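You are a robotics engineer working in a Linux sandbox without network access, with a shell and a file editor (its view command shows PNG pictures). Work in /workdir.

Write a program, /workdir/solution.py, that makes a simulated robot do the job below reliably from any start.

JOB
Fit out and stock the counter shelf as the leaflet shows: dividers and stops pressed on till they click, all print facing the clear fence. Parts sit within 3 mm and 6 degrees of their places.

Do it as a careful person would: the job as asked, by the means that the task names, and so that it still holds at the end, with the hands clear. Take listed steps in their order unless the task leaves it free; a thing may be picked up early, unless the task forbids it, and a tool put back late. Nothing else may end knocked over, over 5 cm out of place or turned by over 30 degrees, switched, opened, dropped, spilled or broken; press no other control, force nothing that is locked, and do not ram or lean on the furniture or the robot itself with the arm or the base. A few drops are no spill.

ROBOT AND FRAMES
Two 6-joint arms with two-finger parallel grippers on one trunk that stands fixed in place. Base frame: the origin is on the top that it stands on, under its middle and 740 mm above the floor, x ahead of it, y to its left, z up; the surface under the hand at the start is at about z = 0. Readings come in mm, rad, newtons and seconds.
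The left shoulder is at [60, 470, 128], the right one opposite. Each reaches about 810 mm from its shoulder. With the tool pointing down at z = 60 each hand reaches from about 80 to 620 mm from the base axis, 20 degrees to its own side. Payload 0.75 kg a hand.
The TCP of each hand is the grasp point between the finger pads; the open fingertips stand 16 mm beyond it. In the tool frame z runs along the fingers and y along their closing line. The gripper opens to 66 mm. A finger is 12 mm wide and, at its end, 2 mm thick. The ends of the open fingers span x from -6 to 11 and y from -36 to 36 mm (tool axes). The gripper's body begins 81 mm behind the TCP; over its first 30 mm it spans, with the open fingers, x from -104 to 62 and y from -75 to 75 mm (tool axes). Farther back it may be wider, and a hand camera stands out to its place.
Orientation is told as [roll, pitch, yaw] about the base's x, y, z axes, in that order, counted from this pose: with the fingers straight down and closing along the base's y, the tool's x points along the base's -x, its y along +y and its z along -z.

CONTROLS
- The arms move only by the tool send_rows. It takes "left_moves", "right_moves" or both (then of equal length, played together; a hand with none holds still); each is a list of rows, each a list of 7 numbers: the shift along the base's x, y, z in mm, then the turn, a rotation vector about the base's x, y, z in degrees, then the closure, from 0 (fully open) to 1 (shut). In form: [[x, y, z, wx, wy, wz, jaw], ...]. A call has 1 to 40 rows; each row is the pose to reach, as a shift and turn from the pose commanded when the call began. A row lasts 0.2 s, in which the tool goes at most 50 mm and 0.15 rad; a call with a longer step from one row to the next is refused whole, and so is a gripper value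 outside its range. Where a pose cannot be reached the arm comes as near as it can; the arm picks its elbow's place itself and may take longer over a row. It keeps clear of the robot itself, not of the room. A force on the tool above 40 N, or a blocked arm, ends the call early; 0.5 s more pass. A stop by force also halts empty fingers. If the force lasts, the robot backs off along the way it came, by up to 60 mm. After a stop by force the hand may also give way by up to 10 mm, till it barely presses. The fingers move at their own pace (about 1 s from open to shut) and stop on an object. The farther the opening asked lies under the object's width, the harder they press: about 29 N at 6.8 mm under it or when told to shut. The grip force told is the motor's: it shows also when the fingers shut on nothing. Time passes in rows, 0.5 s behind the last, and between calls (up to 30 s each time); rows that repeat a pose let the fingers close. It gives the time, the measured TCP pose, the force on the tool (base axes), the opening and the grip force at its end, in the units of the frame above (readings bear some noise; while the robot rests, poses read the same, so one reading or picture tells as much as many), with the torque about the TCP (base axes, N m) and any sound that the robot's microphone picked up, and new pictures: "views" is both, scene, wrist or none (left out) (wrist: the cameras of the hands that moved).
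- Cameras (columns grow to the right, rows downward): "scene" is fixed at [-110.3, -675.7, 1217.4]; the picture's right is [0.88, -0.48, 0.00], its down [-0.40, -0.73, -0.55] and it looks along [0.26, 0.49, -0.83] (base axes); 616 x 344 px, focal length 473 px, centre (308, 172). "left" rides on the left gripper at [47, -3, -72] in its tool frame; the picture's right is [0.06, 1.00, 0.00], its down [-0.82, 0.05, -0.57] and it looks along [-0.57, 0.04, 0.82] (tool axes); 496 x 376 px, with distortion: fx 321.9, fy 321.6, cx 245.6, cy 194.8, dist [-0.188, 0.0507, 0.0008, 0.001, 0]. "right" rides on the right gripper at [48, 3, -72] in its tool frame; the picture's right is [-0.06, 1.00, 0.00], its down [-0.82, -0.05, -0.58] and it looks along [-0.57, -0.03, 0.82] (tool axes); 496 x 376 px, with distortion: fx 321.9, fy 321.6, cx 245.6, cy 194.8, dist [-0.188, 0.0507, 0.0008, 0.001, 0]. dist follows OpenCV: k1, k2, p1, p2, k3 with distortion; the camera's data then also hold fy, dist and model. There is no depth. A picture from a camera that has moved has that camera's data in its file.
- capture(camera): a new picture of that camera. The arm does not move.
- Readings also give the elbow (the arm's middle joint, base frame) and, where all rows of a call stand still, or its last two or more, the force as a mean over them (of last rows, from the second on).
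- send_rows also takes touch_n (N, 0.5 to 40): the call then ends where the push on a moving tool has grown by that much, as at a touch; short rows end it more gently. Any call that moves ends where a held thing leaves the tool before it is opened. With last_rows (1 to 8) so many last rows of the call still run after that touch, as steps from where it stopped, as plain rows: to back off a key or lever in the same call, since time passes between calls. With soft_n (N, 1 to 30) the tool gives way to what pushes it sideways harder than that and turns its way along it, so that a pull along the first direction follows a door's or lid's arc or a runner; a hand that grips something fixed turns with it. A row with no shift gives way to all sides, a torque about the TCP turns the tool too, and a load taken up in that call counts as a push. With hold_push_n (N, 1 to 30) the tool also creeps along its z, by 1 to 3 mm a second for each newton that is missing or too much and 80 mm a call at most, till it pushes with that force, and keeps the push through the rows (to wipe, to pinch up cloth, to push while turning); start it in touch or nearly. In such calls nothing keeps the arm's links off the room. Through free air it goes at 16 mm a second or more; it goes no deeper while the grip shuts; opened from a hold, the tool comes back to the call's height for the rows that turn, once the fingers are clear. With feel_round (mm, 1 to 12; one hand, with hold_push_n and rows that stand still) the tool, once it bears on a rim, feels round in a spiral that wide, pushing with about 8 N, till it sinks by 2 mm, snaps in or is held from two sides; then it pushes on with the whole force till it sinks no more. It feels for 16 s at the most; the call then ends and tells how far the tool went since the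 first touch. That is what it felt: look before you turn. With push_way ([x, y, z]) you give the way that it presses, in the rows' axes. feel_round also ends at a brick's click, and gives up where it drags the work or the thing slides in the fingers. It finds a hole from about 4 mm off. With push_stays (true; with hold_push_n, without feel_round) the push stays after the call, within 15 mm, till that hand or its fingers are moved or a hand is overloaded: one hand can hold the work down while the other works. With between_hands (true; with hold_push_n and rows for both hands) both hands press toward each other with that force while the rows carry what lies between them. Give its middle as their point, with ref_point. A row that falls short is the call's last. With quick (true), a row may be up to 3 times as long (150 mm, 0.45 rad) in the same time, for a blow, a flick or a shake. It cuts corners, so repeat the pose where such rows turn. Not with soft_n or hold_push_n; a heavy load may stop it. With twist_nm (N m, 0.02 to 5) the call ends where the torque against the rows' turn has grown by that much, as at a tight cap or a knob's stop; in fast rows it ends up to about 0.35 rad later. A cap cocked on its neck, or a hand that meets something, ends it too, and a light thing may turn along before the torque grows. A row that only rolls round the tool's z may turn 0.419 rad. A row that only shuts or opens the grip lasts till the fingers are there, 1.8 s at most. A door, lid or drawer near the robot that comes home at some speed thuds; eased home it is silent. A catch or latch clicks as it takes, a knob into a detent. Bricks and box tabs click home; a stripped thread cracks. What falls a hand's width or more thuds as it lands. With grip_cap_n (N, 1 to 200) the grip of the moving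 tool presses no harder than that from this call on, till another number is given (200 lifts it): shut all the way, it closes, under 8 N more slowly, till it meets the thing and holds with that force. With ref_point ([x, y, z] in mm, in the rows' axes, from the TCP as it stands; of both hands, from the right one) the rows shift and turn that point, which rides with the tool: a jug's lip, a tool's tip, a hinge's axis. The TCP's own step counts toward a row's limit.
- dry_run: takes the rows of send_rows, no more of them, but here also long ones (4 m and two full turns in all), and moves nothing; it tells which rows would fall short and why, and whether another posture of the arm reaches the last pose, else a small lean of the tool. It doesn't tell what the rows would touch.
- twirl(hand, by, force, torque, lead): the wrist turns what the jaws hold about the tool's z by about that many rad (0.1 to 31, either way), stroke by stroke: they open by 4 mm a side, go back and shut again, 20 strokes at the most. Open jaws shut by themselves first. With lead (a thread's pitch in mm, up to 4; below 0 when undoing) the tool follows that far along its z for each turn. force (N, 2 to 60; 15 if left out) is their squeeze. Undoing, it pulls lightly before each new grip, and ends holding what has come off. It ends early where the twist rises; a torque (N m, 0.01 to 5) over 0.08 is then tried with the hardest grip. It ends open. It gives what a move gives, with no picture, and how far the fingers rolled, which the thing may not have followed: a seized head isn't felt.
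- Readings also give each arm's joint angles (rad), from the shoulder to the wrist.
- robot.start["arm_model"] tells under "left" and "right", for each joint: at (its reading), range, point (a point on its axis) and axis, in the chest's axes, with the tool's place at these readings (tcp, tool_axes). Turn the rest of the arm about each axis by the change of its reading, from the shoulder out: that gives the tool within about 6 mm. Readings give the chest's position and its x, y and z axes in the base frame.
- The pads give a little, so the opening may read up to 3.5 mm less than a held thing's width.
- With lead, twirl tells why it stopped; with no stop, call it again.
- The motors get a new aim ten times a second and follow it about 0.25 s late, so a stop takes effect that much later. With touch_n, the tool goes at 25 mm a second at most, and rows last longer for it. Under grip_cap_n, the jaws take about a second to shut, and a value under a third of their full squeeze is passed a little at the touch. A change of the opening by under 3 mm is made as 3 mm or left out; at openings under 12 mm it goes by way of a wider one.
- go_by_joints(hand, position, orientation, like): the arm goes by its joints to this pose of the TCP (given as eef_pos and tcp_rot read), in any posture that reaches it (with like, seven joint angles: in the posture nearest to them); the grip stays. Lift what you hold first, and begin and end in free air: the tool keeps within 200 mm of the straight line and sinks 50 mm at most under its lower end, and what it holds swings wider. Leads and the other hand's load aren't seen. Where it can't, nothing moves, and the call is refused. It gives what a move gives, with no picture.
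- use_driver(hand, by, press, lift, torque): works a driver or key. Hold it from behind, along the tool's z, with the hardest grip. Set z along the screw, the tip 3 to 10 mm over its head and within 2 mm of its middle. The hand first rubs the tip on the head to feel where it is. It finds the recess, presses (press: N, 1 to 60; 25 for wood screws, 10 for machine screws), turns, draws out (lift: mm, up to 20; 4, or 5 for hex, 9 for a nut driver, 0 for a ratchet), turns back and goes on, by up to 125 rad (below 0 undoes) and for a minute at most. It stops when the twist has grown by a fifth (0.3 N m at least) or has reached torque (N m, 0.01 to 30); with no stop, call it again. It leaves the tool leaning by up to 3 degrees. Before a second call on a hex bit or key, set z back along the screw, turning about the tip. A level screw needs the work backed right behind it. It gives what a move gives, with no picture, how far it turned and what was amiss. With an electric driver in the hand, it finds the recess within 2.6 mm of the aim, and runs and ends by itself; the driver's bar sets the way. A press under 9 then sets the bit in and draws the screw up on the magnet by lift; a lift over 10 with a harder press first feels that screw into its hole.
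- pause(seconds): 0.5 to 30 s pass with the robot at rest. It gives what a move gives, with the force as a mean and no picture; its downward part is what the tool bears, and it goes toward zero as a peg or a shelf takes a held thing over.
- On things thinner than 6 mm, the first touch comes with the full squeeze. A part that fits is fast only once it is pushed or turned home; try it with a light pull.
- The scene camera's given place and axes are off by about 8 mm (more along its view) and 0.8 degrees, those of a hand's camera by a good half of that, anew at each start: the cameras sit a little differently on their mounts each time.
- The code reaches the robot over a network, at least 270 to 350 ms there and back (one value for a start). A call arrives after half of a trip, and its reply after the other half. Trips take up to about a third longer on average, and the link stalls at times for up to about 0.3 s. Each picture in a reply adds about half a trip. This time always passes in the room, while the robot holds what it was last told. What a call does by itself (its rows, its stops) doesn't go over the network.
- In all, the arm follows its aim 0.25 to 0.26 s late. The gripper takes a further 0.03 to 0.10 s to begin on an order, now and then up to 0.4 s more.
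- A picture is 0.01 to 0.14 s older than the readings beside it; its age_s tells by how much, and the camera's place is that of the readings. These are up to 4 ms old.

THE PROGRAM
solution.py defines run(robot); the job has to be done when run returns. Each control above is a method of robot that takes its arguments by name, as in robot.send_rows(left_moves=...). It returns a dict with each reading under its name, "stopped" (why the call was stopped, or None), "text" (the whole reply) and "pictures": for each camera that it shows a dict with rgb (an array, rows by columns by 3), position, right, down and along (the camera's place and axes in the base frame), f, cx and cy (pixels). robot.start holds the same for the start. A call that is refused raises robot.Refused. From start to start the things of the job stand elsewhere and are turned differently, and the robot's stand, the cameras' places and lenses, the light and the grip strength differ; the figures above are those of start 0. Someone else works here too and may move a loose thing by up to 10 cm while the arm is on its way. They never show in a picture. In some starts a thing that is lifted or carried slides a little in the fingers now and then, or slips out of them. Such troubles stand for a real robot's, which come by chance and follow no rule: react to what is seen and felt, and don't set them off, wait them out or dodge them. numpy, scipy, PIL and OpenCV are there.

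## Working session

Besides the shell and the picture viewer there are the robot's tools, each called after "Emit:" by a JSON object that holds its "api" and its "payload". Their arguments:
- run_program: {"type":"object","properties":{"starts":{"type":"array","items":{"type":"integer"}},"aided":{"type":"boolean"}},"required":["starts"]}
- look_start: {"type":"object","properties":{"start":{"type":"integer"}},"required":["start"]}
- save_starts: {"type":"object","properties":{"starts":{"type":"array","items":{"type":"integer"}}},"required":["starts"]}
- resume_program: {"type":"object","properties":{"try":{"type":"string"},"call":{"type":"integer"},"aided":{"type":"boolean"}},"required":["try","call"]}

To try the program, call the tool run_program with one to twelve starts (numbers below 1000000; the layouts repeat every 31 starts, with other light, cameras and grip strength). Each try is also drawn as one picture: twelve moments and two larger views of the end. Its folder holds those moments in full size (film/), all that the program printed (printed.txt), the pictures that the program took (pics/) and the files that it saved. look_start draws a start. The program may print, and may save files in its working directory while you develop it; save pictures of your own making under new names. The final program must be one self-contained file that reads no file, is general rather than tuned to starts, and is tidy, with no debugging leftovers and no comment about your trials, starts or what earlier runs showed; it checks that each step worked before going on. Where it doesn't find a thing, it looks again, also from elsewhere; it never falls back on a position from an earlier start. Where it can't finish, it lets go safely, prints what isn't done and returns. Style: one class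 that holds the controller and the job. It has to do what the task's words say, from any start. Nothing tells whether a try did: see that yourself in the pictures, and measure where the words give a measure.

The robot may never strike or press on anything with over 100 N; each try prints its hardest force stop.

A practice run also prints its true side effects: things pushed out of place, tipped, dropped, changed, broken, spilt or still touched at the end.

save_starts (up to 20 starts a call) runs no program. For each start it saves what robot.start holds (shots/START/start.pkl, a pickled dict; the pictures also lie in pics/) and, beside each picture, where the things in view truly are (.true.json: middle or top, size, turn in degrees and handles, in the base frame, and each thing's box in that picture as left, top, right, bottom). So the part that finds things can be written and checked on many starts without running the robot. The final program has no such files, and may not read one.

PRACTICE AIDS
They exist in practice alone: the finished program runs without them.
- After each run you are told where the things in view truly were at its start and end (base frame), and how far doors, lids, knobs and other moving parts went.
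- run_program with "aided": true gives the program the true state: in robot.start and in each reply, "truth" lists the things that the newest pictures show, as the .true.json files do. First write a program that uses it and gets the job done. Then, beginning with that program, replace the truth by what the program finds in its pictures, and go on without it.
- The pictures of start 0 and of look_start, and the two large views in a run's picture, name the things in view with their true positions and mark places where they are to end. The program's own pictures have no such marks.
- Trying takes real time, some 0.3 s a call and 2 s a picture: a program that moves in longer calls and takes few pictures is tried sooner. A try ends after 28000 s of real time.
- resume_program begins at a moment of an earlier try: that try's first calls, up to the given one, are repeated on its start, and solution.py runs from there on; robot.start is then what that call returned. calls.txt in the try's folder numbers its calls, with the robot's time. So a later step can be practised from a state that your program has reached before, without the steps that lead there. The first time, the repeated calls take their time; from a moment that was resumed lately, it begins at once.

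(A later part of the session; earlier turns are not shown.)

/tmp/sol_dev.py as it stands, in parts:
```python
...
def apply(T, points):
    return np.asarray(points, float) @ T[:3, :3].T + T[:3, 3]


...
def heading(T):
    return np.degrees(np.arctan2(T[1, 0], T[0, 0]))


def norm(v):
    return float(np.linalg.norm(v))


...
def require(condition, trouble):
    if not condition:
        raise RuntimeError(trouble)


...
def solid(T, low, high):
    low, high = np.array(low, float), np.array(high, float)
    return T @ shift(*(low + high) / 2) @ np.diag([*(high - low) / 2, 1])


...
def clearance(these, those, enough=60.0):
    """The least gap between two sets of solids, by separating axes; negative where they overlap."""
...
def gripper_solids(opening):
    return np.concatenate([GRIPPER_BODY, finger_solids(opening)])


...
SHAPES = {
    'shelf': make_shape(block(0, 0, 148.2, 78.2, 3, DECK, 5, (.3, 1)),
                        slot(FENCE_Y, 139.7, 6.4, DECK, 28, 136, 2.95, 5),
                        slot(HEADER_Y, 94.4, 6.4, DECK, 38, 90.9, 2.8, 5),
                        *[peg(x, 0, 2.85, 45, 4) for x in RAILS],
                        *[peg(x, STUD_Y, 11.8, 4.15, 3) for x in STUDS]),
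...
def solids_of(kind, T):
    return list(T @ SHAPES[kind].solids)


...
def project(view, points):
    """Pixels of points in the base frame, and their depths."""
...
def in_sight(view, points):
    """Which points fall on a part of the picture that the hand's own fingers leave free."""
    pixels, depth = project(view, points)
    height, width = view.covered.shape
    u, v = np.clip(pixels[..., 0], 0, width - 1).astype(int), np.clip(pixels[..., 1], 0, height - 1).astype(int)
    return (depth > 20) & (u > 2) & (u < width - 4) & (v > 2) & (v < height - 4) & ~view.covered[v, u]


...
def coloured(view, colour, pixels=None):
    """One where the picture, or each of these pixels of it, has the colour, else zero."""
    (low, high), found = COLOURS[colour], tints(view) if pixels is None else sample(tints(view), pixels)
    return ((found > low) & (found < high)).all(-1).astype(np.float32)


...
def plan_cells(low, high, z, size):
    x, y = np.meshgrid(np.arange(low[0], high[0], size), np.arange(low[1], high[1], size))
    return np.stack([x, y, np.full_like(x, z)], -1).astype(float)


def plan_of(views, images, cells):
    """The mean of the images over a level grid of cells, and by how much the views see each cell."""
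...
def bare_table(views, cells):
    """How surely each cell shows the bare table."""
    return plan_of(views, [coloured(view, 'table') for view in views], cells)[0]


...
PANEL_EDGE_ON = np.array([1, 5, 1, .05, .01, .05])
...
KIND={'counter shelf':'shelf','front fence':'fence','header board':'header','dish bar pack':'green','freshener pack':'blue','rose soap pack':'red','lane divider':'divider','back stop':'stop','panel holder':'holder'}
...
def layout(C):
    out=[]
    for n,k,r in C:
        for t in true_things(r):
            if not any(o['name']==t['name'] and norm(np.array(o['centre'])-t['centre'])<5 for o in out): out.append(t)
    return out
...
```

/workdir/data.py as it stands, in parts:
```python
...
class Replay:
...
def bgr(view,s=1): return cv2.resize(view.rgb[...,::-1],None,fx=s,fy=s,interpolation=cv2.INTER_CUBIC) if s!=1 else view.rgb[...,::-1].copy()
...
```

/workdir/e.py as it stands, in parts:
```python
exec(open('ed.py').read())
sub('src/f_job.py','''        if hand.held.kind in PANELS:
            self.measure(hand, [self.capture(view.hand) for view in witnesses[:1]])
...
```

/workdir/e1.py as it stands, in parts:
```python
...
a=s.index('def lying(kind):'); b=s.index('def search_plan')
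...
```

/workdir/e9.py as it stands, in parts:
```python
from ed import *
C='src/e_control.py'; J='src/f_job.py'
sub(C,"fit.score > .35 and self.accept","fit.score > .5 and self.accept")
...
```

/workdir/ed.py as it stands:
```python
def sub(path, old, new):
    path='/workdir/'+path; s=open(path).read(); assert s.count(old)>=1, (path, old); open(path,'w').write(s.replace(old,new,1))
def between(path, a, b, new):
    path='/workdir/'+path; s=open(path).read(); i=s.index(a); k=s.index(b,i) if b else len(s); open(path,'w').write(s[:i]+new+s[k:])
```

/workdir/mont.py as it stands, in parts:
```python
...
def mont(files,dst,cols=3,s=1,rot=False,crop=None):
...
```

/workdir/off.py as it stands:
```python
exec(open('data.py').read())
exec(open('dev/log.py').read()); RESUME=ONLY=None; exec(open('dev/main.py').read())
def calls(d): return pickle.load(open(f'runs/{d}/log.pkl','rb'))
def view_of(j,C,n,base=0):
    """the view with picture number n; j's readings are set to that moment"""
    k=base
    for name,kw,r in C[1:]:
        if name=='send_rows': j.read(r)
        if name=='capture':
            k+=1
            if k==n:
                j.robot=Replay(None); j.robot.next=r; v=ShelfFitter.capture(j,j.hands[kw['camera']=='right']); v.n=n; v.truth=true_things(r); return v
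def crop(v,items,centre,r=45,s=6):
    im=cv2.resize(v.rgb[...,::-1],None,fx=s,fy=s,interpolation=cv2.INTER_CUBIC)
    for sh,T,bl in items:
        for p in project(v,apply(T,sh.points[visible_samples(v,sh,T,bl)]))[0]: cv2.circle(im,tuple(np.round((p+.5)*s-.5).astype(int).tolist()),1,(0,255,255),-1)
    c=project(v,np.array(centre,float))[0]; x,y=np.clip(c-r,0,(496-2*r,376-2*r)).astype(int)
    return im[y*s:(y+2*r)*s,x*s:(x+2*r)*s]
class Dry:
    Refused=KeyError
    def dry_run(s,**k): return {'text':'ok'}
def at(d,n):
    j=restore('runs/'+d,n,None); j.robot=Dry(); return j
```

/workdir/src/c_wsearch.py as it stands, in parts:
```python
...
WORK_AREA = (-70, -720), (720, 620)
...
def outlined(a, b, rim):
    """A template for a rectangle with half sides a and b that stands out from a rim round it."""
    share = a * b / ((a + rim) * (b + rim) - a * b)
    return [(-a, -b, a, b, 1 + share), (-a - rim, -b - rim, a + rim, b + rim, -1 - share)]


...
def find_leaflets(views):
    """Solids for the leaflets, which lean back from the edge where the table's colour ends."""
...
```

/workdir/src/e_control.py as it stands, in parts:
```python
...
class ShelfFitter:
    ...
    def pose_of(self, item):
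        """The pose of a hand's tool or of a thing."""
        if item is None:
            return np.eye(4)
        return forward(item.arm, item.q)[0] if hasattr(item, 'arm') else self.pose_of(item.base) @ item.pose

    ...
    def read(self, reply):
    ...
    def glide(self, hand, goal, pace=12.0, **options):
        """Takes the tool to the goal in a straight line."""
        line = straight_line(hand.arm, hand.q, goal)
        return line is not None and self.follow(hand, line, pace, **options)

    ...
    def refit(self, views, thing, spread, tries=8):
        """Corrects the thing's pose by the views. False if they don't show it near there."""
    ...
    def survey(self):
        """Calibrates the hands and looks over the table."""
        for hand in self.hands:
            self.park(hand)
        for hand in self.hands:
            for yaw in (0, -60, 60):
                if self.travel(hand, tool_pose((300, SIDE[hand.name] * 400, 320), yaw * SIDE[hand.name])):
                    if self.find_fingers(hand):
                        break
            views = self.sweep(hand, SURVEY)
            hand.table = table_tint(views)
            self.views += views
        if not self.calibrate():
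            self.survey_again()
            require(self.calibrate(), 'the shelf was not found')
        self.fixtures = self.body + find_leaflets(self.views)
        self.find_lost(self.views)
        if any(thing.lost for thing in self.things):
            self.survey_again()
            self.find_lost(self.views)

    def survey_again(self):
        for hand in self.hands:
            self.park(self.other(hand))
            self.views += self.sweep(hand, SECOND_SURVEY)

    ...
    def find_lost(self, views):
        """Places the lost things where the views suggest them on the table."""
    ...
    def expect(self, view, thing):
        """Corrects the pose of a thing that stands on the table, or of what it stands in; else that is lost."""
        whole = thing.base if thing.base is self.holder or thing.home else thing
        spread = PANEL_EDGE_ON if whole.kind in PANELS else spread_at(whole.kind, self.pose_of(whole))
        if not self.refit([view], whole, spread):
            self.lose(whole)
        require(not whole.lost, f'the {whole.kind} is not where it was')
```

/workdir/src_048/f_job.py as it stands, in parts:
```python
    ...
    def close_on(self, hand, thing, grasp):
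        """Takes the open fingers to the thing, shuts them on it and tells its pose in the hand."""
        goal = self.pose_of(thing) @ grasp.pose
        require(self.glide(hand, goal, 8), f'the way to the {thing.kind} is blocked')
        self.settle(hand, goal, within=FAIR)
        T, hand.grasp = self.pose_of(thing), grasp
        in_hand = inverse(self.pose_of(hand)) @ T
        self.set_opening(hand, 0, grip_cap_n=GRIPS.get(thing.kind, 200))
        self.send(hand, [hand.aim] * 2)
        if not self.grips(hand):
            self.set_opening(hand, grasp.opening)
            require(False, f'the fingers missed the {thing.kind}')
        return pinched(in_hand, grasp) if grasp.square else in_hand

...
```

```bash
cd /workdir && cat > t31.py <<'E'
exec(open('off.py').read())
import collections
for t in layout(calls('051_start125')):
    if t['name'] not in KIND: print(t)
N=collections.defaultdict(list); seen=set()
for d in sorted(glob.glob('runs/051_*')+glob.glob('runs/048_*')+glob.glob('runs/047_*')+glob.glob('runs/046_*')):
    k=int(d.split('start')[1])%31
    if k in seen or not os.path.exists(d+'/log.pkl'): continue
    seen.add(k)
    for t in layout(calls(d[5:])[:110]):
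        if t['name'] not in KIND: N[t['name']].append((k,t))
for n,v in N.items(): print(n,len(v),v[0][1]['size'],v[0][1]['foot_top_z'],[(k,*map(int,t['centre'][:2])) for k,t in v][:40])
print(len(seen))
E
python3 t31.py; cat src/c_wsearch.py | sed -n 1,206p
```

```text
{'name': 'figure three tile', 'centre': [395.0, 493.0, 35.0], 'size': [34.0, 12.0, 53.0], 'yaw': -90.0, 'tilt': 0, 'foot_top_z': [8.0, 61.0]}
{'name': 'figure four tile', 'centre': [325.0, 517.0, 35.0], 'size': [34.0, 12.0, 53.0], 'yaw': -90.0, 'tilt': 0, 'foot_top_z': [8.0, 61.0]}
{'name': 'figure one tile', 'centre': [395.0, 541.0, 35.0], 'size': [34.0, 12.0, 53.0], 'yaw': -90.0, 'tilt': 0, 'foot_top_z': [8.0, 61.0]}
{'name': 'figure five tile', 'centre': [325.0, 565.0, 35.0], 'size': [34.0, 12.0, 53.0], 'yaw': -90.0, 'tilt': 0, 'foot_top_z': [8.0, 61.0]}
{'name': 'rupee tile', 'centre': [325.0, 613.0, 35.0], 'size': [34.0, 12.0, 53.0], 'yaw': -90.0, 'tilt': 0, 'foot_top_z': [8.0, 61.0]}
{'name': 'figure nine tile', 'centre': [395.0, 589.0, 35.0], 'size': [34.0, 12.0, 53.0], 'yaw': -90.0, 'tilt': 0, 'foot_top_z': [8.0, 61.0]}
{'name': 'counter shelf leaflet', 'centre': [666.0, 129.0, 133.0], 'size': [420.0, 193.0, 265.0], 'yaw': -92.0, 'tilt': 0, 'foot_top_z': [0.0, 265.0]}
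{'name': 'thumb nut', 'centre': [240.0, 555.0, 8.0], 'size': [28.0, 28.0, 16.0], 'yaw': -90.0, 'tilt': 0, 'foot_top_z': [0.0, 16.0]}
{'name': 'figure five tile', 'centre': [330.0, 565.0, 35.0], 'size': [34.0, 12.0, 53.0], 'yaw': -90.0, 'tilt': 13, 'foot_top_z': [8.0, 62.0]}
figure three tile 31 [34.0, 12.0, 53.0] [8.0, 61.0] [(20, 395, 393), (28, 395, 443), (0, 345, 443), (1, 395, 493), (2, 345, 243), (3, 395, 493), (4, 345, 493), (7, 395, 393), (8, 345, 393), (9, 345, 443), (10, 395, 393), (11, 345, 493), (12, 395, 493), (13, 395, 493), (15, 345, 443), (6, 395, 493), (14, 395, 493), (16, 395, 493), (17, 395, 393), (18, 345, 493), (19, 395, 493), (21, 395, 493), (22, 395, 393), (23, 345, 543), (5, 395, 293), (24, 345, 443), (25, 395, 393), (26, 345, 443), (27, 395, 393), (29, 345, 543), (30, 395, 543)]
counter shelf leaflet 31 [420.0, 193.0, 265.0] [0.0, 265.0] [(20, 622, 104), (28, 653, 86), (0, 597, 58), (1, 666, 129), (2, 591, -160), (3, 648, 138), (4, 612, 118), (7, 659, -39), (8, 607, 3), (9, 606, 154), (10, 660, 25), (11, 606, 106), (12, 654, 110), (13, 649, 81), (15, 620, 41), (6, 669, 182), (14, 652, 183), (16, 650, 185), (17, 668, 36), (18, 509, 197), (19, 652, 147), (21, 657, 187), (22, 662, -14), (23, 608, 94), (5, 647, -132), (24, 618, 42), (25, 634, 45), (26, 603, 70), (27, 656, 24), (29, 604, 92), (30, 667, 184)]
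rupee tile 31 [34.0, 12.0, 53.0] [8.0, 61.0] [(20, 325, 513), (28, 325, 563), (0, 275, 563), (1, 325, 613), (2, 275, 363), (3, 325, 613), (4, 275, 613), (7, 325, 513), (8, 275, 513), (9, 275, 563), (10, 325, 513), (11, 275, 613), (12, 325, 613), (13, 325, 613), (15, 275, 563), (6, 325, 613), (14, 325, 613), (16, 325, 613), (17, 325, 513), (18, 275, 613), (19, 325, 613), (21, 325, 613), (22, 325, 513), (23, 275, 663), (5, 325, 413), (24, 275, 563), (25, 325, 513), (26, 275, 563), (27, 325, 513), (29, 275, 663), (30, 325, 663)]
figure five tile 31 [34.0, 12.0, 53.0] [8.0, 61.0] [(20, 325, 465), (28, 325, 515), (0, 275, 515), (1, 325, 565), (2, 275, 315), (3, 325, 565), (4, 275, 565), (7, 325, 465), (8, 275, 465), (9, 275, 515), (10, 325, 465), (11, 275, 565), (12, 325, 565), (13, 325, 565), (15, 275, 515), (6, 325, 565), (14, 325, 565), (16, 325, 565), (17, 325, 465), (18, 275, 565), (19, 325, 565), (21, 325, 565), (22, 325, 465), (23, 275, 615), (5, 325, 365), (24, 275, 515), (25, 325, 465), (26, 275, 515), (27, 325, 465), (29, 275, 615), (30, 325, 615)]
figure one tile 31 [34.0, 12.0, 53.0] [8.0, 61.0] [(20, 395, 441), (28, 395, 491), (0, 345, 491), (1, 395, 541), (2, 345, 291), (3, 395, 541), (4, 345, 541), (7, 395, 441), (8, 345, 441), (9, 345, 491), (10, 395, 441), (11, 345, 541), (12, 395, 541), (13, 395, 541), (15, 345, 491), (6, 395, 541), (14, 395, 541), (16, 395, 541), (17, 395, 441), (18, 345, 541), (19, 395, 541), (21, 395, 541), (22, 395, 441), (23, 345, 591), (5, 395, 341), (24, 345, 491), (25, 395, 441), (26, 345, 491), (27, 395, 441), (29, 345, 591), (30, 395, 591)]
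figure four tile 31 [34.0, 12.0, 53.0] [8.0, 61.0] [(20, 325, 417), (28, 325, 467), (0, 275, 467), (1, 325, 517), (2, 275, 267), (3, 325, 517), (4, 275, 517), (7, 325, 417), (8, 275, 417), (9, 275, 467), (10, 325, 417), (11, 275, 517), (12, 325, 517), (13, 325, 517), (15, 275, 467), (6, 325, 517), (14, 325, 517), (16, 325, 517), (17, 325, 417), (18, 275, 517), (19, 325, 517), (21, 325, 517), (22, 325, 417), (23, 275, 567), (5, 325, 317), (24, 275, 467), (25, 325, 417), (26, 275, 467), (27, 325, 417), (29, 275, 567), (30, 325, 567)]
thumb nut 39 [28.0, 28.0, 16.0] [0.0, 16.0] [(20, 240, 530), (20, 240, 455), (28, 240, 580), (28, 240, 505), (0, 190, 505), (1, 240, 555), (2, 190, 305), (3, 240, 555), (4, 190, 555), (7, 240, 530), (7, 240, 455), (8, 190, 455), (9, 190, 505), (10, 240, 530), (10, 240, 455), (11, 190, 555), (12, 240, 555), (13, 240, 555), (15, 190, 505), (6, 240, 555), (14, 240, 555), (16, 240, 555), (17, 240, 530), (17, 240, 455), (19, 240, 630), (19, 240, 555), (21, 240, 555), (22, 240, 530), (22, 240, 455), (5, 240, 430), (5, 240, 355), (24, 190, 505), (25, 240, 530), (25, 240, 455), (26, 190, 505), (27, 240, 530), (27, 240, 455), (29, 190, 605), (30, 240, 605)]
figure seven tile 17 [34.0, 12.0, 53.0] [8.0, 61.0] [(20, 395, 537), (28, 395, 587), (0, 345, 587), (2, 345, 387), (7, 395, 537), (8, 345, 537), (9, 345, 587), (10, 395, 537), (15, 345, 587), (17, 395, 537), (22, 395, 537), (23, 345, 687), (5, 395, 437), (24, 345, 587), (25, 395, 537), (26, 345, 587), (27, 395, 537)]
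offer sign leaflet 15 [420.0, 193.0, 265.0] [0.0, 265.0] [(20, 654, 660), (0, 604, 710), (2, 604, 510), (7, 653, 660), (8, 603, 660), (9, 604, 710), (10, 653, 660), (15, 604, 710), (17, 654, 660), (22, 654, 660), (5, 654, 560), (24, 603, 710), (25, 653, 660), (26, 603, 710), (27, 654, 660)]
figure nine tile 31 [34.0, 12.0, 53.0] [8.0, 61.0] [(20, 395, 489), (28, 395, 539), (0, 345, 539), (1, 395, 589), (2, 345, 339), (3, 395, 589), (4, 345, 589), (7, 395, 489), (8, 345, 489), (9, 345, 539), (10, 395, 489), (11, 345, 589), (12, 395, 589), (13, 395, 589), (15, 345, 539), (6, 395, 589), (14, 395, 589), (16, 395, 589), (17, 395, 489), (18, 345, 589), (19, 395, 589), (21, 395, 589), (22, 395, 489), (23, 345, 639), (5, 395, 389), (24, 345, 539), (25, 395, 489), (26, 345, 539), (27, 395, 489), (29, 345, 639), (30, 395, 639)]
top bar 20 [224.0, 26.0, 25.0] [0.0, 25.0] [(20, 485, 505), (28, 485, 555), (0, 435, 555), (2, 435, 355), (4, 435, 605), (8, 435, 505), (9, 435, 555), (10, 485, 505), (11, 435, 605), (15, 435, 555), (18, 435, 605), (19, 485, 605), (21, 485, 605), (22, 485, 505), (23, 435, 655), (5, 485, 405), (24, 435, 555), (26, 435, 555), (27, 485, 505), (29, 435, 655)]
figure holder 4 [200.0, 110.0, 16.0] [0.0, 16.0] [(20, 360, 465), (2, 310, 315), (22, 360, 465), (24, 310, 515)]
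sign foot 2 [240.0, 100.0, 40.0] [0.0, 40.0] [(2, 255, 570), (5, 305, 620)]
31


# ---------------------------------------------------------------- colours and plans
# A tint is (red over green, blue over green, lightness), each as a logarithm and relative to the table.

COLOURS = {
    'shelf': ((-.25, .065, -2.2), (.0, .25, .15)),
    'holder': ((.09, -.42, -.9), (.3, -.07, .2)),
    'stop': ((.32, -2.5, -1.4), (1.0, -.2, .3)),
    'green': ((-1.5, -1.3, -1.1), (-.25, -.2, .3)),
    'blue': ((-.9, .28, -1.5), (-.05, 1.2, .3)),
    'red': ((.42, -.06, -1.6), (2.2, .45, .3)),
    'fence': ((-.3, -.09, -1.0), (-.045, .05, .45)),
    'band': ((-.15, -3.0, -1.4), (.15, -.7, .2)),
    'table': ((-.03, -.035, -.5), (.03, .02, .25)),
    'paper': ((-.02, .0, .06), (.08, .09, .9)),
}
WORK_AREA = (-70, -720), (720, 620)


def log_tints(rgb):
    red, green, blue = np.moveaxis(np.log(rgb.astype(np.float32) + 8), -1, 0)
    return np.stack([red - green, blue - green, (red + green + blue) / 3], -1)


def table_tint(views):
    """The commonest tint of the table's top in these views."""
    cells = plan_cells((100, -500), (500, 500), 0, 15).reshape(-1, 3)
    tints = np.vstack([log_tints(sample(cv2.blur(view.rgb, (5, 5)), project(view, cells)[0]))[in_sight(view, cells)]
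                       for view in views])
    tint = np.median(tints, 0)
    for width in (2, 1, 1):
        tint = np.median(tints[(np.abs(tints - tint) < width * np.array([.025, .025, .3])).all(1)], 0)
    return tint


@remembered
def tints(view):
    return log_tints(cv2.GaussianBlur(view.rgb.astype(np.float32), (0, 0), .9)) - view.hand.table


def coloured(view, colour, pixels=None):
    """One where the picture, or each of these pixels of it, has the colour, else zero."""
    (low, high), found = COLOURS[colour], tints(view) if pixels is None else sample(tints(view), pixels)
    return ((found > low) & (found < high)).all(-1).astype(np.float32)


def bright_lines(view):
    """How far each pixel stands out as part of a thin, pale line."""
    light = cv2.GaussianBlur(log_tints(view.rgb)[..., 2], (0, 0), .7)
    ridge = cv2.morphologyEx(light, cv2.MORPH_TOPHAT, cv2.getStructuringElement(cv2.MORPH_ELLIPSE, (9, 9)))
    pale = (np.abs(tints(view)[..., :2] - (0, .03)) < .06).all(2) & (tints(view)[..., 2] > -.1)
    return cv2.dilate(np.clip(ridge / .12, 0, 1) * pale, np.ones((2, 2))).astype(np.float32)


def plan_cells(low, high, z, size):
    x, y = np.meshgrid(np.arange(low[0], high[0], size), np.arange(low[1], high[1], size))
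    return np.stack([x, y, np.full_like(x, z)], -1).astype(float)


def plan_of(views, images, cells):
    """The mean of the images over a level grid of cells, and by how much the views see each cell."""
    total, seen = np.zeros((2, *cells.shape[:2]), np.float32)
    for view, image in zip(views, images):
        distance = np.linalg.norm(cells - view.pose[:3, 3], axis=2)
        weight = in_sight(view, cells) * np.minimum(1, (450 / distance) ** 4)
        total += weight * sample(image, project(view, cells)[0])
        seen += weight
    return total / (seen + 1e-6), seen


def best_places(plan, cells, template, angles, count):
    """The poses, with their scores, at which a template of rectangles (x0, y0, x1, y1, weight) fits best."""
    size = cells[0, 1, 0] - cells[0, 0, 0]
    reach = int(1.42 * np.abs(np.array(template)[:, :4]).max() / size) + 1
    x, y = np.meshgrid(*[np.arange(-reach, reach + 1) * size] * 2)
    scores, apart = [], np.maximum(1.9 * np.array(template[0][2:4]), 14)
    for angle in np.radians(angles):
        u, v = x * np.cos(angle) + y * np.sin(angle), y * np.cos(angle) - x * np.sin(angle)
        kernel = np.zeros_like(u)
        for x0, y0, x1, y1, weight in template:
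            inside = (np.clip(np.minimum(u - x0, x1 - u) / size + .5, 0, 1)
                      * np.clip(np.minimum(v - y0, y1 - v) / size + .5, 0, 1))
            kernel += weight * inside / inside.sum()
        scores.append(cv2.filter2D(plan, -1, kernel, borderType=cv2.BORDER_CONSTANT))
    best, which, places = np.max(scores, 0), np.argmax(scores, 0), []
    for _ in range(count):
        k = np.unravel_index(best.argmax(), best.shape)
        places.append((float(best[k]), on_table(*cells[k][:2], angles[which[k]])))
        best[(np.abs(apply(inverse(places[-1][1]), cells)[..., :2]) < apart).all(2)] = -1
    return places


def outlined(a, b, rim):
    """A template for a rectangle with half sides a and b that stands out from a rim round it."""
    share = a * b / ((a + rim) * (b + rim) - a * b)
    return [(-a, -b, a, b, 1 + share), (-a - rim, -b - rim, a + rim, b + rim, -1 - share)]


def search_plan(colour, height, cell, template, step, least, poses):
    return Record(colour=colour, height=height, cell=cell, template=template, angles=np.arange(0, 180, step),
                  least=least, poses=poses)


EITHER_WAY = [np.eye(4), about('z', 180)]
SEARCHES = {
    'shelf': search_plan('shelf', DECK, 6, outlined(148, 78, 25), 5, .08, EITHER_WAY),
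    'holder': search_plan('holder', 12, 4, outlined(145, 37, 15), 3, .25, EITHER_WAY),
    'divider': search_plan(None, 55, 2, [(-46, -1.5, 46, 1.5, 1.5), (-62, -7, 62, 7, -1.5)], 2, .2, [np.eye(4)]),
    'stop': search_plan('stop', 8, 3, outlined(17, 20, 8), 15, .3,
                        [about('z', degrees) @ lying('stop') for degrees in range(0, 360, 30)]),
    **{kind: search_plan(kind, c, 3, outlined(a / 2, b / 2, 10), 6, .25,
                         [about('z', degrees) for degrees in (0, 90, 45, -45)])
       for kind, (a, b, c) in PACK_SIZES.items()},
}
RESTING = (8, 8, 1.5, .01, .01, .15)


def likely_places(kind, views, count):
    """Poses on the table where the views' colours suggest a thing of this kind."""
    spec = SEARCHES[kind]
    cells = plan_cells(*WORK_AREA, spec.height, spec.cell)
    plan, seen = plan_of(views, [coloured(v, spec.colour) if spec.colour else bright_lines(v) for v in views], cells)
    places = best_places(plan * (seen > .03), cells, spec.template, spec.angles, count)
    return [(score, place) for score, place in places if score > spec.least]


def view_worth(view, shape, T, blockers):
    """How much of the shape the view shows, and from how near."""
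    return len(visible_samples(view, shape, T, blockers)) / norm(view.pose[:3, 3] - T[:3, 3])


def apart(view, others):
    """How far the view lies from the nearest of the others, up to a distance that makes it a new one."""
    return min([norm(view.pose[:3, 3] - other.pose[:3, 3]) for other in others if other] + [200])


def best_views(views, shape, T, blockers, count):
    worth = [view_worth(view, shape, T, blockers) for view in views]
    return [views[k] for k in np.argsort(worth)[::-1][:count] if worth[k] > .3 * max(worth)]


def search(kind, shape, views, count, blockers):
    """Fits of the things of this kind on the table, the best first."""
    fits = []
    for likeness, place in likely_places(kind, views, count):
        poses = [place @ T for T in SEARCHES[kind].poses]
        near = best_views(views, shape, poses[0], blockers, 4)
        fit = max((fit_shape(near, shape, T, place, RESTING, (7, 4, 2), blockers) for T in poses),
                  key=lambda fit: fit.score)
        fit.likeness = likeness
        if all(norm(fit.pose[:3, 3] - other.pose[:3, 3]) > 15 for other in fits):
            fits.append(fit)
    return sorted(fits, key=lambda fit: -fit.score * fit.likeness)


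def face_points(view, kind, T, side, blockers):
    """The points that the view shows of a thing's front (side -1) or back (side 1), where print may lie."""
    a, b, top = SHAPES[kind].high
    low, high = (top - 42, top - 14) if kind == 'header' else (12, top - 12)
    points = apply(T, np.random.default_rng(0).uniform((11 - a, 0, low), (a - 11, 0, high), (60, 3)) + (0, side * b, 0))
    way = view.pose[:3, 3] - points.mean(0)
    facing = side * T[:3, 1] @ way > .2 * norm(way) and norm(way) < 650
    return points[facing & in_sight(view, points) & ~hidden(view.pose[:3, 3], points, blockers + view.others, 2.0)]


def print_evidence(views, kind, T, blockers):
    """Above zero if the print lies on the front at this pose, below if on the back; near zero if unseen."""
    evidence = 0.0
    for side in (-1, 1):
        found = [tint for view in views if len(points := face_points(view, kind, T, side, blockers))
                 for tint in sample(tints(view), project(view, points)[0])]
        if len(found) > 15:
            printed = (np.abs(np.array(found)[:, :2] - (0, .02)).max(1) > .12).mean()
            evidence += -side * (printed - .5) * min(len(found), 120) / 60
    return evidence


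def upright_evidence(views, kind, T, blockers):
    """Above zero if a pack is the right way up at this pose: both its faces bear their boldest mark low down."""
    a, b, top = SHAPES[kind].high
    evidence = [0.0]
    for view in views:
        eye = view.pose[:3, 3]
        side = np.sign((eye - T[:3, 3]) @ T[:3, 1])
        points = apply(T, list(itertools.product([3 - a, *np.linspace(-9, 9, 13), a - 3], [side * b],
                                                 np.add.outer([.3 * top, .7 * top], np.linspace(-5, 5, 8)).ravel())))
        if (in_sight(view, points) & ~hidden(eye, points, blockers + view.others)).all():
            light = sample(tints(view), project(view, points)[0])[:, 2].reshape(-1, 2, 8).mean(2)
            low, high = np.abs(light[1:-1].mean(0) - light[[0, -1]].mean(0))
            evidence.append(low - high)
    return max(evidence, key=abs)


def find_leaflets(views):
    """Solids for the leaflets, which lean back from the edge where the table's colour ends."""
    cells = plan_cells((330, -700), (720, 900), 0, 5)
    paper, table = [plan_of(views, [coloured(v, colour) for v in views], cells)[0] for colour in ('paper', 'table')]
    template = [(-210, 5, 210, 70, 1.3), (-210, -35, 210, -5, -.7), (-240, 0, -212, 30, -.1), (212, 0, 240, 30, -.1)]
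    places = best_places(paper * (1 - table) - .5 * table, cells, template, np.arange(-120, -59, 2), 2)
    return [solid(place @ about('x', -28), (-218, -3, 0), (218, 90, 303)) for score, place in places if score > .45]


def bare_table(views, cells):
    """How surely each cell shows the bare table."""
    return plan_of(views, [coloured(view, 'table') for view in views], cells)[0]
```

View /workdir/runs/051_start125/film/06_123s.png

```text
The path /workdir/runs/051_start125/film/06_123s.png does not exist. Please provide a valid path.
```

```bash
cd /workdir && cat > t32.py <<'E'
exec(open('off.py').read())
ims=[]
for d in ('051_start125','051_start126','051_start129','051_start124','051_start117','051_start122'):
    n=min(int(f.split('state')[1][:-4]) for f in glob.glob(f'runs/{d}/state*.pkl')); j=at(d,n)
    cells=plan_cells((0,-100),(640,800),8,2)
    rgb=np.dstack([plan_of(j.views,[v.rgb[...,c].astype(np.float32) for v in j.views],cells)[0] for c in (2,1,0)])
    wood=plan_of(j.views,[coloured(v,'holder') for v in j.views],cells)[0]; bare=bare_table(j.views,cells)
    ims.append(np.hstack([np.uint8(np.clip(rgb*1.2,0,255)),np.uint8(np.dstack([bare,bare,np.maximum(bare,wood)])*255)])[::-1].copy())
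mont(ims,'v/a.jpg',2,1)
E
python3 t32.py
```

```text
(no output)
```

View /workdir/v/a.jpg

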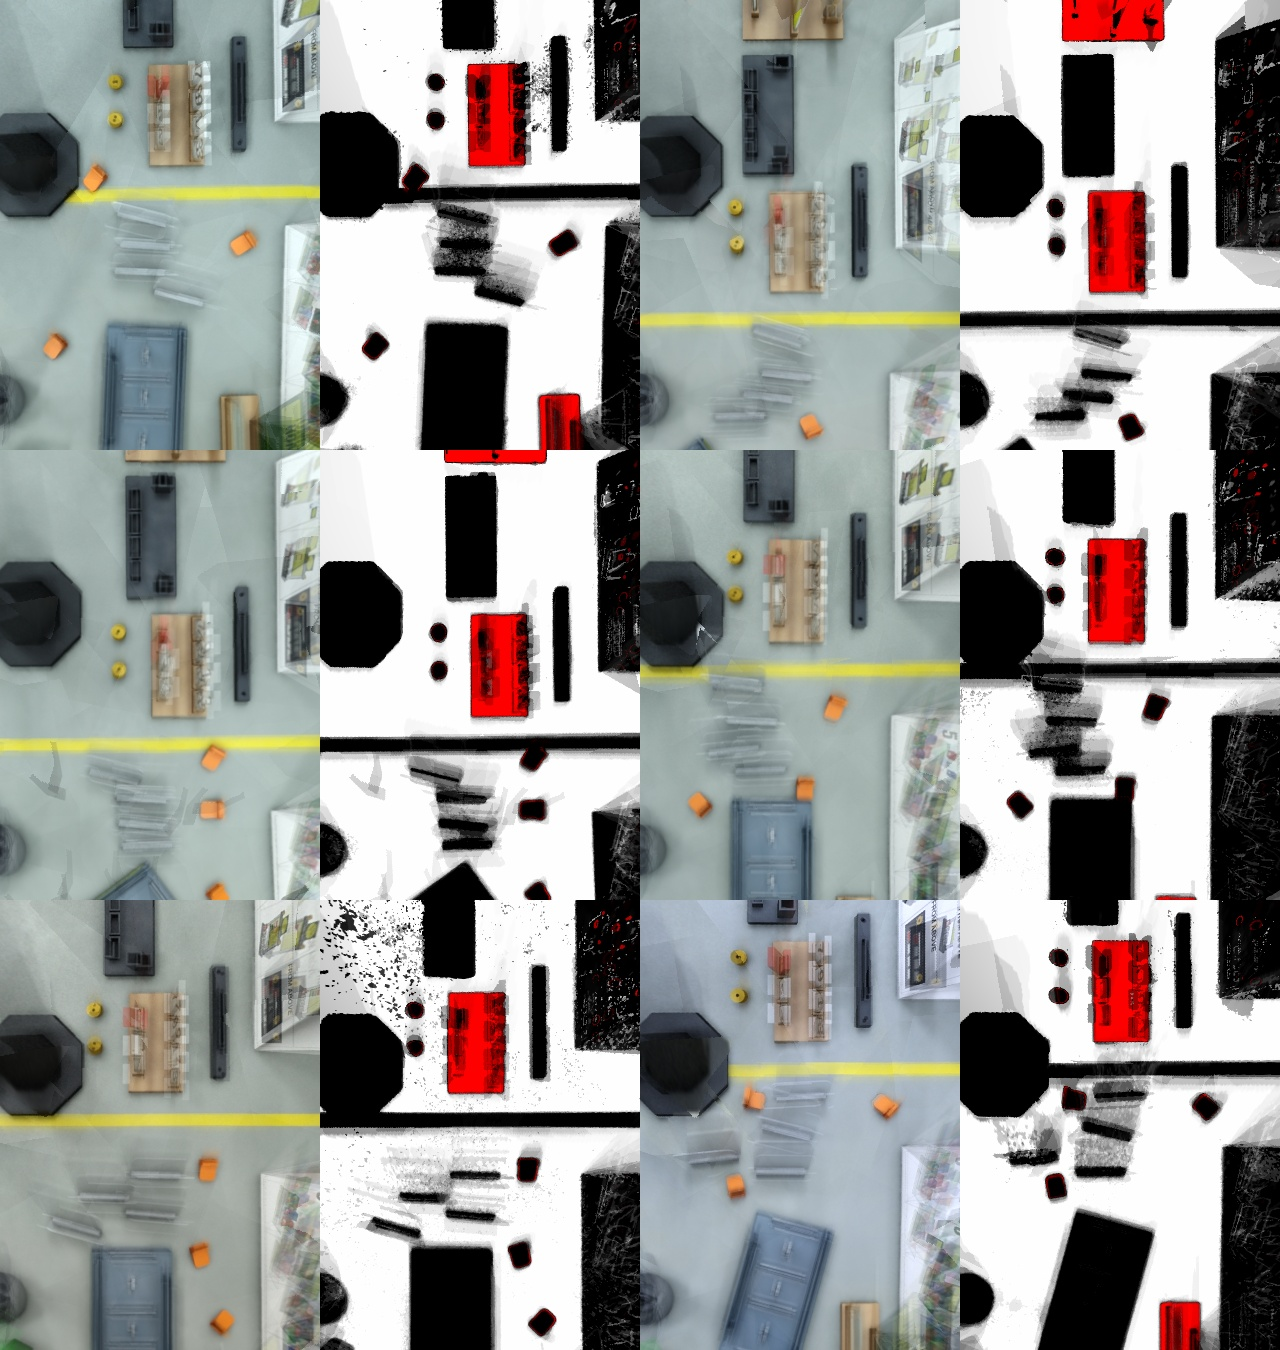

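```bash
cd /workdir && cat > t33.py <<'E'
exec(open('off.py').read())
ims=[]
for d in ('051_start126','051_start129'):
    C=calls(d); ims.append(cv2.resize(C[0][2]['pictures']['scene']['rgb'][...,::-1],None,fx=1.25,fy=1.25))
    n=min(int(f.split('state')[1][:-4]) for f in glob.glob(f'runs/{d}/state*.pkl')); j=at(d,n)
    v=min(j.views,key=lambda v:norm(project(v,np.array([[300,780,50.]]))[0][0]-(246,120))+1e4*(not in_sight(v,np.array([[300,740,0.]]))[0])); ims.append(bgr(v,1.15))
mont(ims,'v/a.jpg',2,1)
E
python3 t33.py; grep -l -r "upright\|sign board\|post" shots/*/pics/*.true.json shots/*/*.true.json 2>/dev/null | head -3; cat shots/*/pics/*.true.json 2>/dev/null | grep -o '"name": "[a-z ]*"' | sort | uniq -c
```

```text
    300 "name": "back stop"
     45 "name": "counter shelf leaflet"
    102 "name": "counter shelf"
    102 "name": "dish bar pack"
      6 "name": "figure five tile"
     54 "name": "figure four tile"
      6 "name": "figure nine tile"
     27 "name": "figure one tile"
      6 "name": "figure seven tile"
     96 "name": "figure three tile"
    102 "name": "freshener pack"
    102 "name": "front fence"
    102 "name": "header board"
    408 "name": "lane divider"
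      6 "name": "offer sign leaflet"
     69 "name": "panel holder"
     99 "name": "rose soap pack"
```

View /workdir/v/a.jpg

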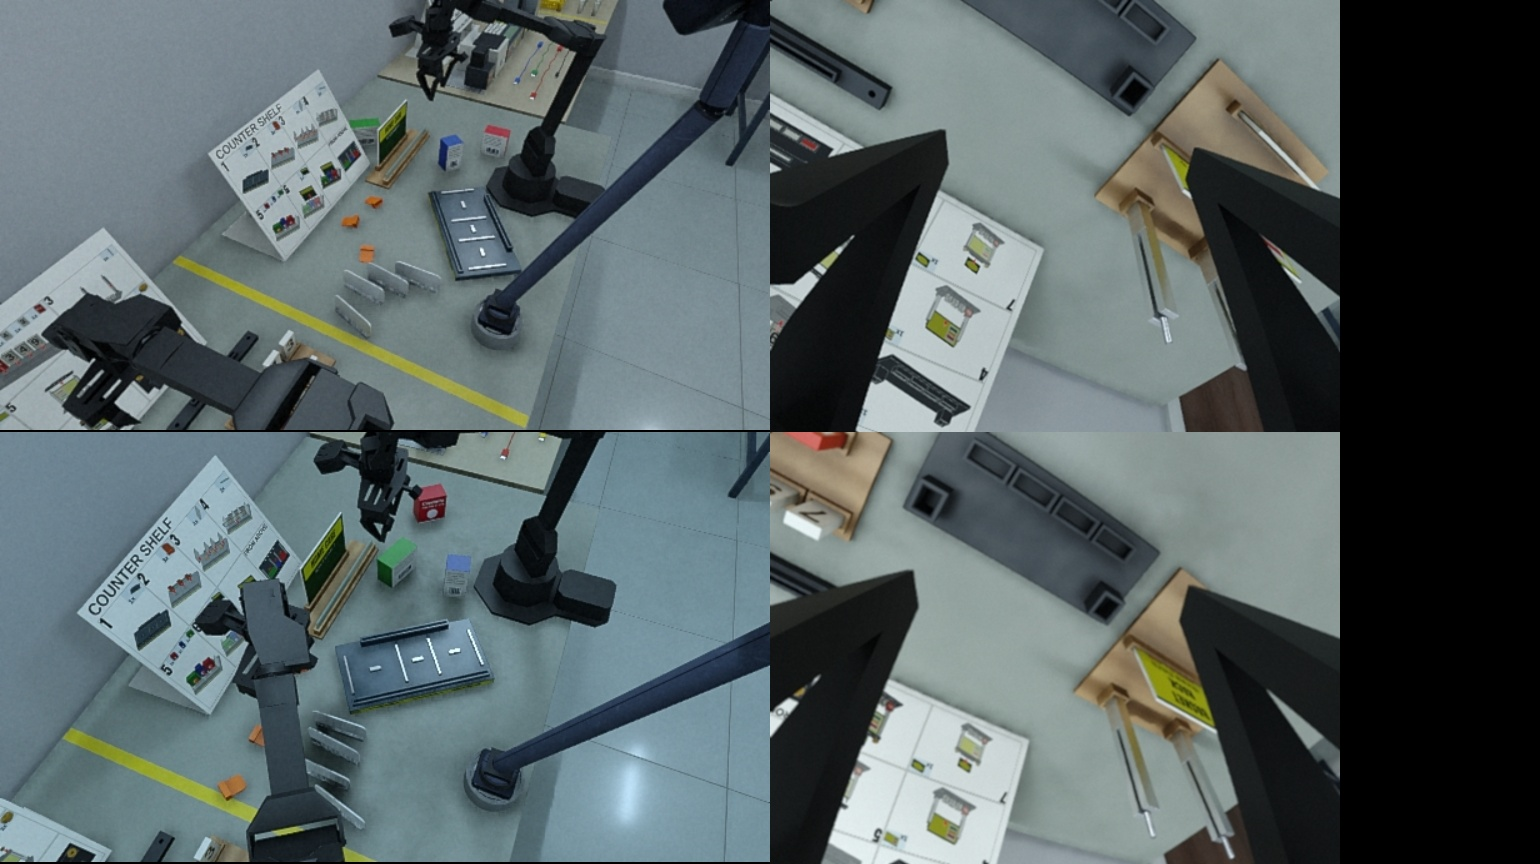

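```bash
cd /workdir && cat > t34.py <<'E'
exec(open('off.py').read())
cs=np.array(list(itertools.product((-1,1),repeat=3)))
for d in sorted(glob.glob('runs/051_*')+glob.glob('runs/048_*')+glob.glob('runs/047_*')+glob.glob('runs/046_*')):
    if not os.path.exists(d+'/log.pkl'): continue
    C=calls(d[5:]); j=ShelfFitter(Replay(C[0][2])); ex=[[0,0,0],[0,0,0]]; nn=[0,0]
    for n,(name,kw,r) in enumerate(C):
        if name=='send_rows':
            j.read(r)
            for i,h in enumerate(j.hands):
                P=np.vstack([apply(b,cs) for b in j.pose_of(h)@gripper_solids(66)]); P=P[P[:,2]<250]
                if len(P) and np.abs(P[:,1]).max()>abs(ex[i][1]): ex[i]=P[np.abs(P[:,1]).argmax()]; nn[i]=n
    if abs(ex[0][1])>620 or abs(ex[1][1])>700: print(d[5:],int(d.split('start')[1])%31,np.round(ex[0]),np.round(ex[1]),nn)
E
python3 t34.py
```

```text
046_start95 2 [125. 227. 233.] [ 571. -706.  208.] [405, 616]
047_start101 8 [407. 349. 217.] [ 289. -736.  210.] [88, 101]
047_start102 9 [431. 476. 153.] [ 244. -711.  222.] [118, 601]
051_start126 2 [309. 215. 239.] [ 198. -828.  212.] [164, 723]
051_start129 5 [293. 415. 193.] [ 338. -844.  202.] [266, 99]
```

```bash
cd /workdir && python3 - <<'E'
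from ed import *
sub('src/c_wsearch.py','''def bare_table(views, cells):''','''def find_racks(views, holder):
    """Solids for wooden racks other than the panels' holder, with the tiles of another kit that stand in them."""
    cells = plan_cells(*WORK_AREA, 8, 5)
    wood = plan_of(views, [coloured(view, 'holder') for view in views], cells)[0]
    places = best_places(wood, cells, outlined(100, 55, 15), np.arange(0, 180, 5), 4)
    racks = [solid(place, (-100, -52, 0), (100, 52, 63)) for score, place in places if score > .45]
    return [rack for rack in racks if clearance([rack], solids_of('holder', holder)) > 0]


def bare_table(views, cells):''')
sub('src/e_control.py','''            self.survey_again()
            self.find_lost(self.views)
''','''            self.survey_again()
            self.find_lost(self.views)
        self.fixtures += [] if self.holder.lost else find_racks(self.views, self.holder.pose)
''')
sub('src/e_control.py','''        require(not whole.lost, f'the {whole.kind} is not where it was')
''','''        require(not whole.lost, f'the {whole.kind} is not where it was')
        if whole is self.holder and SHAPES[thing.kind].colour:
            self.refit([view], thing, PANEL_EDGE_ON, 12)
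''')
E
cat > t35.py <<'E'
exec(open('off.py').read())
seen=set(); F=[]
for d in sorted(glob.glob('runs/051_*')+glob.glob('runs/048_*')+glob.glob('runs/047_*')+glob.glob('runs/046_*')):
    if not os.path.exists(d+'/log.pkl'): continue
    C=calls(d[5:]); n=min(int(f.split('state')[1][:-4]) for f in glob.glob(f'{d}/state*.pkl')); j=at(d[5:],n)
    t=[t for t in layout(C[:110]) if t['name']=='figure three tile'][0]['centre']
    bp=best_places
    def best_places(*a):
        r=bp(*a); S[:]=[round(s,2) for s,_ in r]; return r
    S=[]; R=find_racks(j.views,j.holder.pose); best_places=bp
    print(d[9:],S,[((r[:3,3]-t)[:2].round().tolist(),round(heading(r))) for r in R],round(min(clearance(R,solids_of(x.kind,j.pose_of(x))) for x in j.things)) if R else None)
    for n,(name,kw,r) in enumerate(C):
        if 'grip_cap_n' in kw:
            s='left' if 'left_moves' in kw else 'right'; k=n-1
            while C[k-1][0]!='capture': k-=1
            F.append((norm(C[k][2][s+'_contact_force']),C[k][2][s+'_contact_force'],d[9:],k))
F.sort(key=lambda f:-f[0]); print(len(F),*[f[1:] for f in F[:14]],sep='\n')
E
python3 t35.py
```

```text
start51 [0.69, 0.35, 0.17, 0.06] [([-45.0, 72.0], 90)] 60
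start82 [0.72, 0.38, 0.2, 0.04] [([-45.0, 72.0], 90)] 60
start90 [0.65, 0.39, 0.19, 0.03] [([-40.0, 72.0], 90)] 60
start93 [0.65, 0.34, 0.17, 0.04] [([-35.0, 72.0], 90)] 60
start94 [0.58, 0.35, 0.19, 0.02] [([-45.0, 27.0], 90)] 51
start95 [0.64, 0.38, 0.18, 0.03] [([-35.0, 72.0], 90)] 60
start96 [0.52, 0.37, 0.18, 0.02] [([-45.0, 27.0], 90)] 60
start97 [0.55, 0.39, 0.16, 0.03] [([-35.0, 27.0], 90)] 24
start100 [0.64, 0.38, 0.17, 0.04] [([-40.0, 77.0], 90)] 32
start101 [0.67, 0.38, 0.21, 0.04] [([-45.0, 77.0], 90)] 60
start102 [0.69, 0.36, 0.19, 0.03] [([-35.0, 67.0], 90)] 43
start103 [0.71, 0.38, 0.2, 0.04] [([-45.0, 77.0], 90)] 60
start104 [0.58, 0.38, 0.19, 0.03] [([-35.0, 27.0], 90)] -8
start105 [0.52, 0.35, 0.19, 0.05] [([-35.0, 47.0], 90)] 42
start106 [0.53, 0.38, 0.2, 0.04] [([-35.0, 27.0], 90)] 60
start108 [0.67, 0.39, 0.19, 0.05] [([-30.0, 67.0], 90)] 60
start99 [0.56, 0.34, 0.16, 0.04] [([-35.0, 27.0], 90)] 58
start103 [0.71, 0.38, 0.2, 0.04] [([-45.0, 77.0], 90)] 60
start105 [0.53, 0.35, 0.19, 0.05] [([-35.0, 47.0], 90)] 42
start107 [0.56, 0.37, 0.19, 0.03] [([-35.0, 27.0], 90)] 23
start109 [0.57, 0.38, 0.19, 0.04] [([-25.0, 27.0], 90)] 60
start110 [0.6, 0.35, 0.17, 0.04] [([-30.0, 72.0], 90)] 54
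start111 [0.56, 0.36, 0.19, 0.03] [([-35.0, 42.0], 90)] 45
start112 [0.54, 0.33, 0.19, 0.14] [([-25.0, 27.0], 90)] 43
start113 [0.71, 0.36, 0.16, 0.04] [([-45.0, 72.0], 90)] 60
start114 [0.53, 0.37, 0.19, 0.02] [([-35.0, 52.0], 90)] 57
start115 [0.66, 0.37, 0.2, 0.03] [([-35.0, 67.0], 90)] 57
start116 [0.41, 0.39, 0.19, 0.13] [] None
start98 [0.59, 0.38, 0.18, 0.03] [([-40.0, 72.0], 90)] 54
start117 [0.68, 0.38, 0.18, 0.13] [([-35.0, 72.0], 90)] 60
start118 [0.64, 0.39, 0.2, 0.02] [([-40.0, 72.0], 90)] 22
start119 [0.68, 0.35, 0.17, 0.03] [([-25.0, 67.0], 90)] 30
start120 [0.63, 0.38, 0.17, 0.03] [([-30.0, 67.0], 90)] 60
start121 [0.73, 0.36, 0.19, 0.04] [([-40.0, 72.0], 90)] 60
start122 [0.41, 0.39, 0.19, 0.08] [] None
start123 [0.42, 0.37, 0.16, 0.07] [] None
start124 [0.68, 0.37, 0.19, 0.04] [([-35.0, 72.0], 90)] 60
start125 [0.53, 0.35, 0.18, 0.02] [([-45.0, 32.0], 95)] 55
start126 [0.65, 0.39, 0.19, 0.04] [([-35.0, 72.0], 90)] 60
start127 [0.57, 0.36, 0.17, 0.02] [([-40.0, 27.0], 90)] 60
start129 [0.63, 0.35, 0.17, 0.03] [([-40.0, 72.0], 90)] 55
716
([-5.3, -5.0, 36.2], 'start125', 344)
([-6.6, -9.8, 29.4], 'start122', 516)
([-4.0, 4.2, 14.2], 'start98', 844)
([-2.3, 5.7, 9.5], 'start98', 829)
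([4.1, -8.3, -0.2], 'start123', 862)
([5.4, 7.3, 0.5], 'start103', 263)
([4.9, -7.3, -1.1], 'start122', 532)
([7.1, 5.0, -0.4], 'start107', 690)
([6.5, 5.7, 0.5], 'start96', 654)
([3.7, -7.7, 0.2], 'start123', 828)
([-0.6, 3.2, 7.8], 'start98', 681)
([4.4, 7.2, 0.1], 'start126', 403)
([4.2, 7.1, 0.4], 'start119', 389)
([6.3, 4.9, -1.7], 'start100', 222)
```

```bash
cd /workdir && python3 - <<'E'
from ed import *
between('src/c_wsearch.py','def find_racks','def bare_table','''def find_racks(views):
    """Solids for the broad wooden racks in which the tiles of another kit stand."""
    cells = plan_cells((60, -720), (660, 820), 8, 4)
    wood = plan_of(views, [coloured(view, 'holder') for view in views], cells)[0]
    places = best_places(wood, cells, outlined(100, 55, 15), np.arange(0, 180, 5), 2)
    return [solid(place, (-98, -52, 0), (98, 52, 63)) for score, place in places if score > .48]


''')
sub('src/e_control.py','''        self.fixtures += [] if self.holder.lost else find_racks(self.views, self.holder.pose)
''','')
sub('src/e_control.py','self.body + find_leaflets(self.views)','self.body + find_leaflets(self.views) + find_racks(self.views)')
sub('src/f_job.py','''        require(self.glide(hand, goal, 8), f'the way to the {thing.kind} is blocked')
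''','''        require(self.glide(hand, goal, 8) and norm(hand.force) < 22, f'the way to the {thing.kind} is blocked')
''')
E
sed -i 's/find_racks(j.views,j.holder.pose)/find_racks(j.views)/' t35.py; python3 t35.py | head -41 | tr '\n' ';'
```

```text
start51 [0.71, 0.35] [([-43.0, 71.0], 90)] 60;start82 [0.74, 0.39] [([-43.0, 71.0], 90)] 60;start90 [0.66, 0.39] [([-39.0, 73.0], 90)] 60;start93 [0.64, 0.34] [([-33.0, 73.0], 90)] 60;start94 [0.69, 0.35] [([-43.0, 75.0], 90)] 60;start95 [0.77, 0.67] [([-41.0, 521.0], 0), ([-33.0, 73.0], 90)] 60;start96 [0.62, 0.36] [([-43.0, 71.0], 90)] 60;start97 [0.65, 0.39] [([-33.0, 71.0], 90)] 60;start100 [0.66, 0.38] [([-39.0, 75.0], 90)] 33;start101 [0.67, 0.38] [([-41.0, 75.0], 90)] 60;start102 [0.7, 0.36] [([-33.0, 69.0], 90)] 47;start103 [0.73, 0.38] [([-43.0, 75.0], 90)] 60;start104 [0.69, 0.38] [([-33.0, 75.0], 90)] 28;start105 [0.62, 0.35] [([-35.0, 71.0], 90)] 60;start106 [0.64, 0.38] [([-35.0, 71.0], 90)] 60;start108 [0.69, 0.39] [([-29.0, 69.0], 90)] 60;start99 [0.68, 0.34] [([-35.0, 75.0], 90)] 60;start103 [0.73, 0.38] [([-43.0, 75.0], 90)] 60;start105 [0.63, 0.35] [([-35.0, 71.0], 90)] 60;start107 [0.65, 0.38] [([-35.0, 71.0], 90)] 60;start109 [0.66, 0.38] [([-23.0, 63.0], 90)] 60;start110 [0.62, 0.35] [([-27.0, 71.0], 90)] 55;start111 [0.67, 0.37] [([-37.0, 67.0], 90)] 60;start112 [0.64, 0.34] [([-27.0, 71.0], 90)] 60;start113 [0.72, 0.36] [([-43.0, 71.0], 90)] 60;start114 [0.64, 0.37] [([-35.0, 71.0], 90)] 60;start115 [0.69, 0.37] [([-31.0, 67.0], 90)] 59;start116 [0.67, 0.39] [([-33.0, 65.0], 90)] 60;start98 [0.59, 0.38] [([-39.0, 75.0], 90)] 59;start117 [0.68, 0.37] [([-33.0, 69.0], 90)] 60;start118 [0.65, 0.38] [([-39.0, 71.0], 90)] 23;start119 [0.7, 0.35] [([-25.0, 65.0], 90)] 30;start120 [0.64, 0.38] [([-27.0, 67.0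], 90)] 60;start121 [0.75, 0.36] [([-39.0, 73.0], 90)] 60;start122 [0.66, 0.39] [([-25.0, 73.0], 90)] 60;start123 [0.69, 0.38] [([-27.0, 69.0], 90)] 60;start124 [0.66, 0.37] [([-33.0, 73.0], 90)] 60;start125 [0.61, 0.35] [([-47.0, 75.0], 90)] 60;start126 [0.76, 0.65] [([-41.0, 521.0], 0), ([-33.0, 73.0], 90)] 60;start127 [0.7, 0.36] [([-43.0, 71.0], 90)] 60;start129 [0.64, 0.36] [([-39.0, 75.0], 90)] 60;
```

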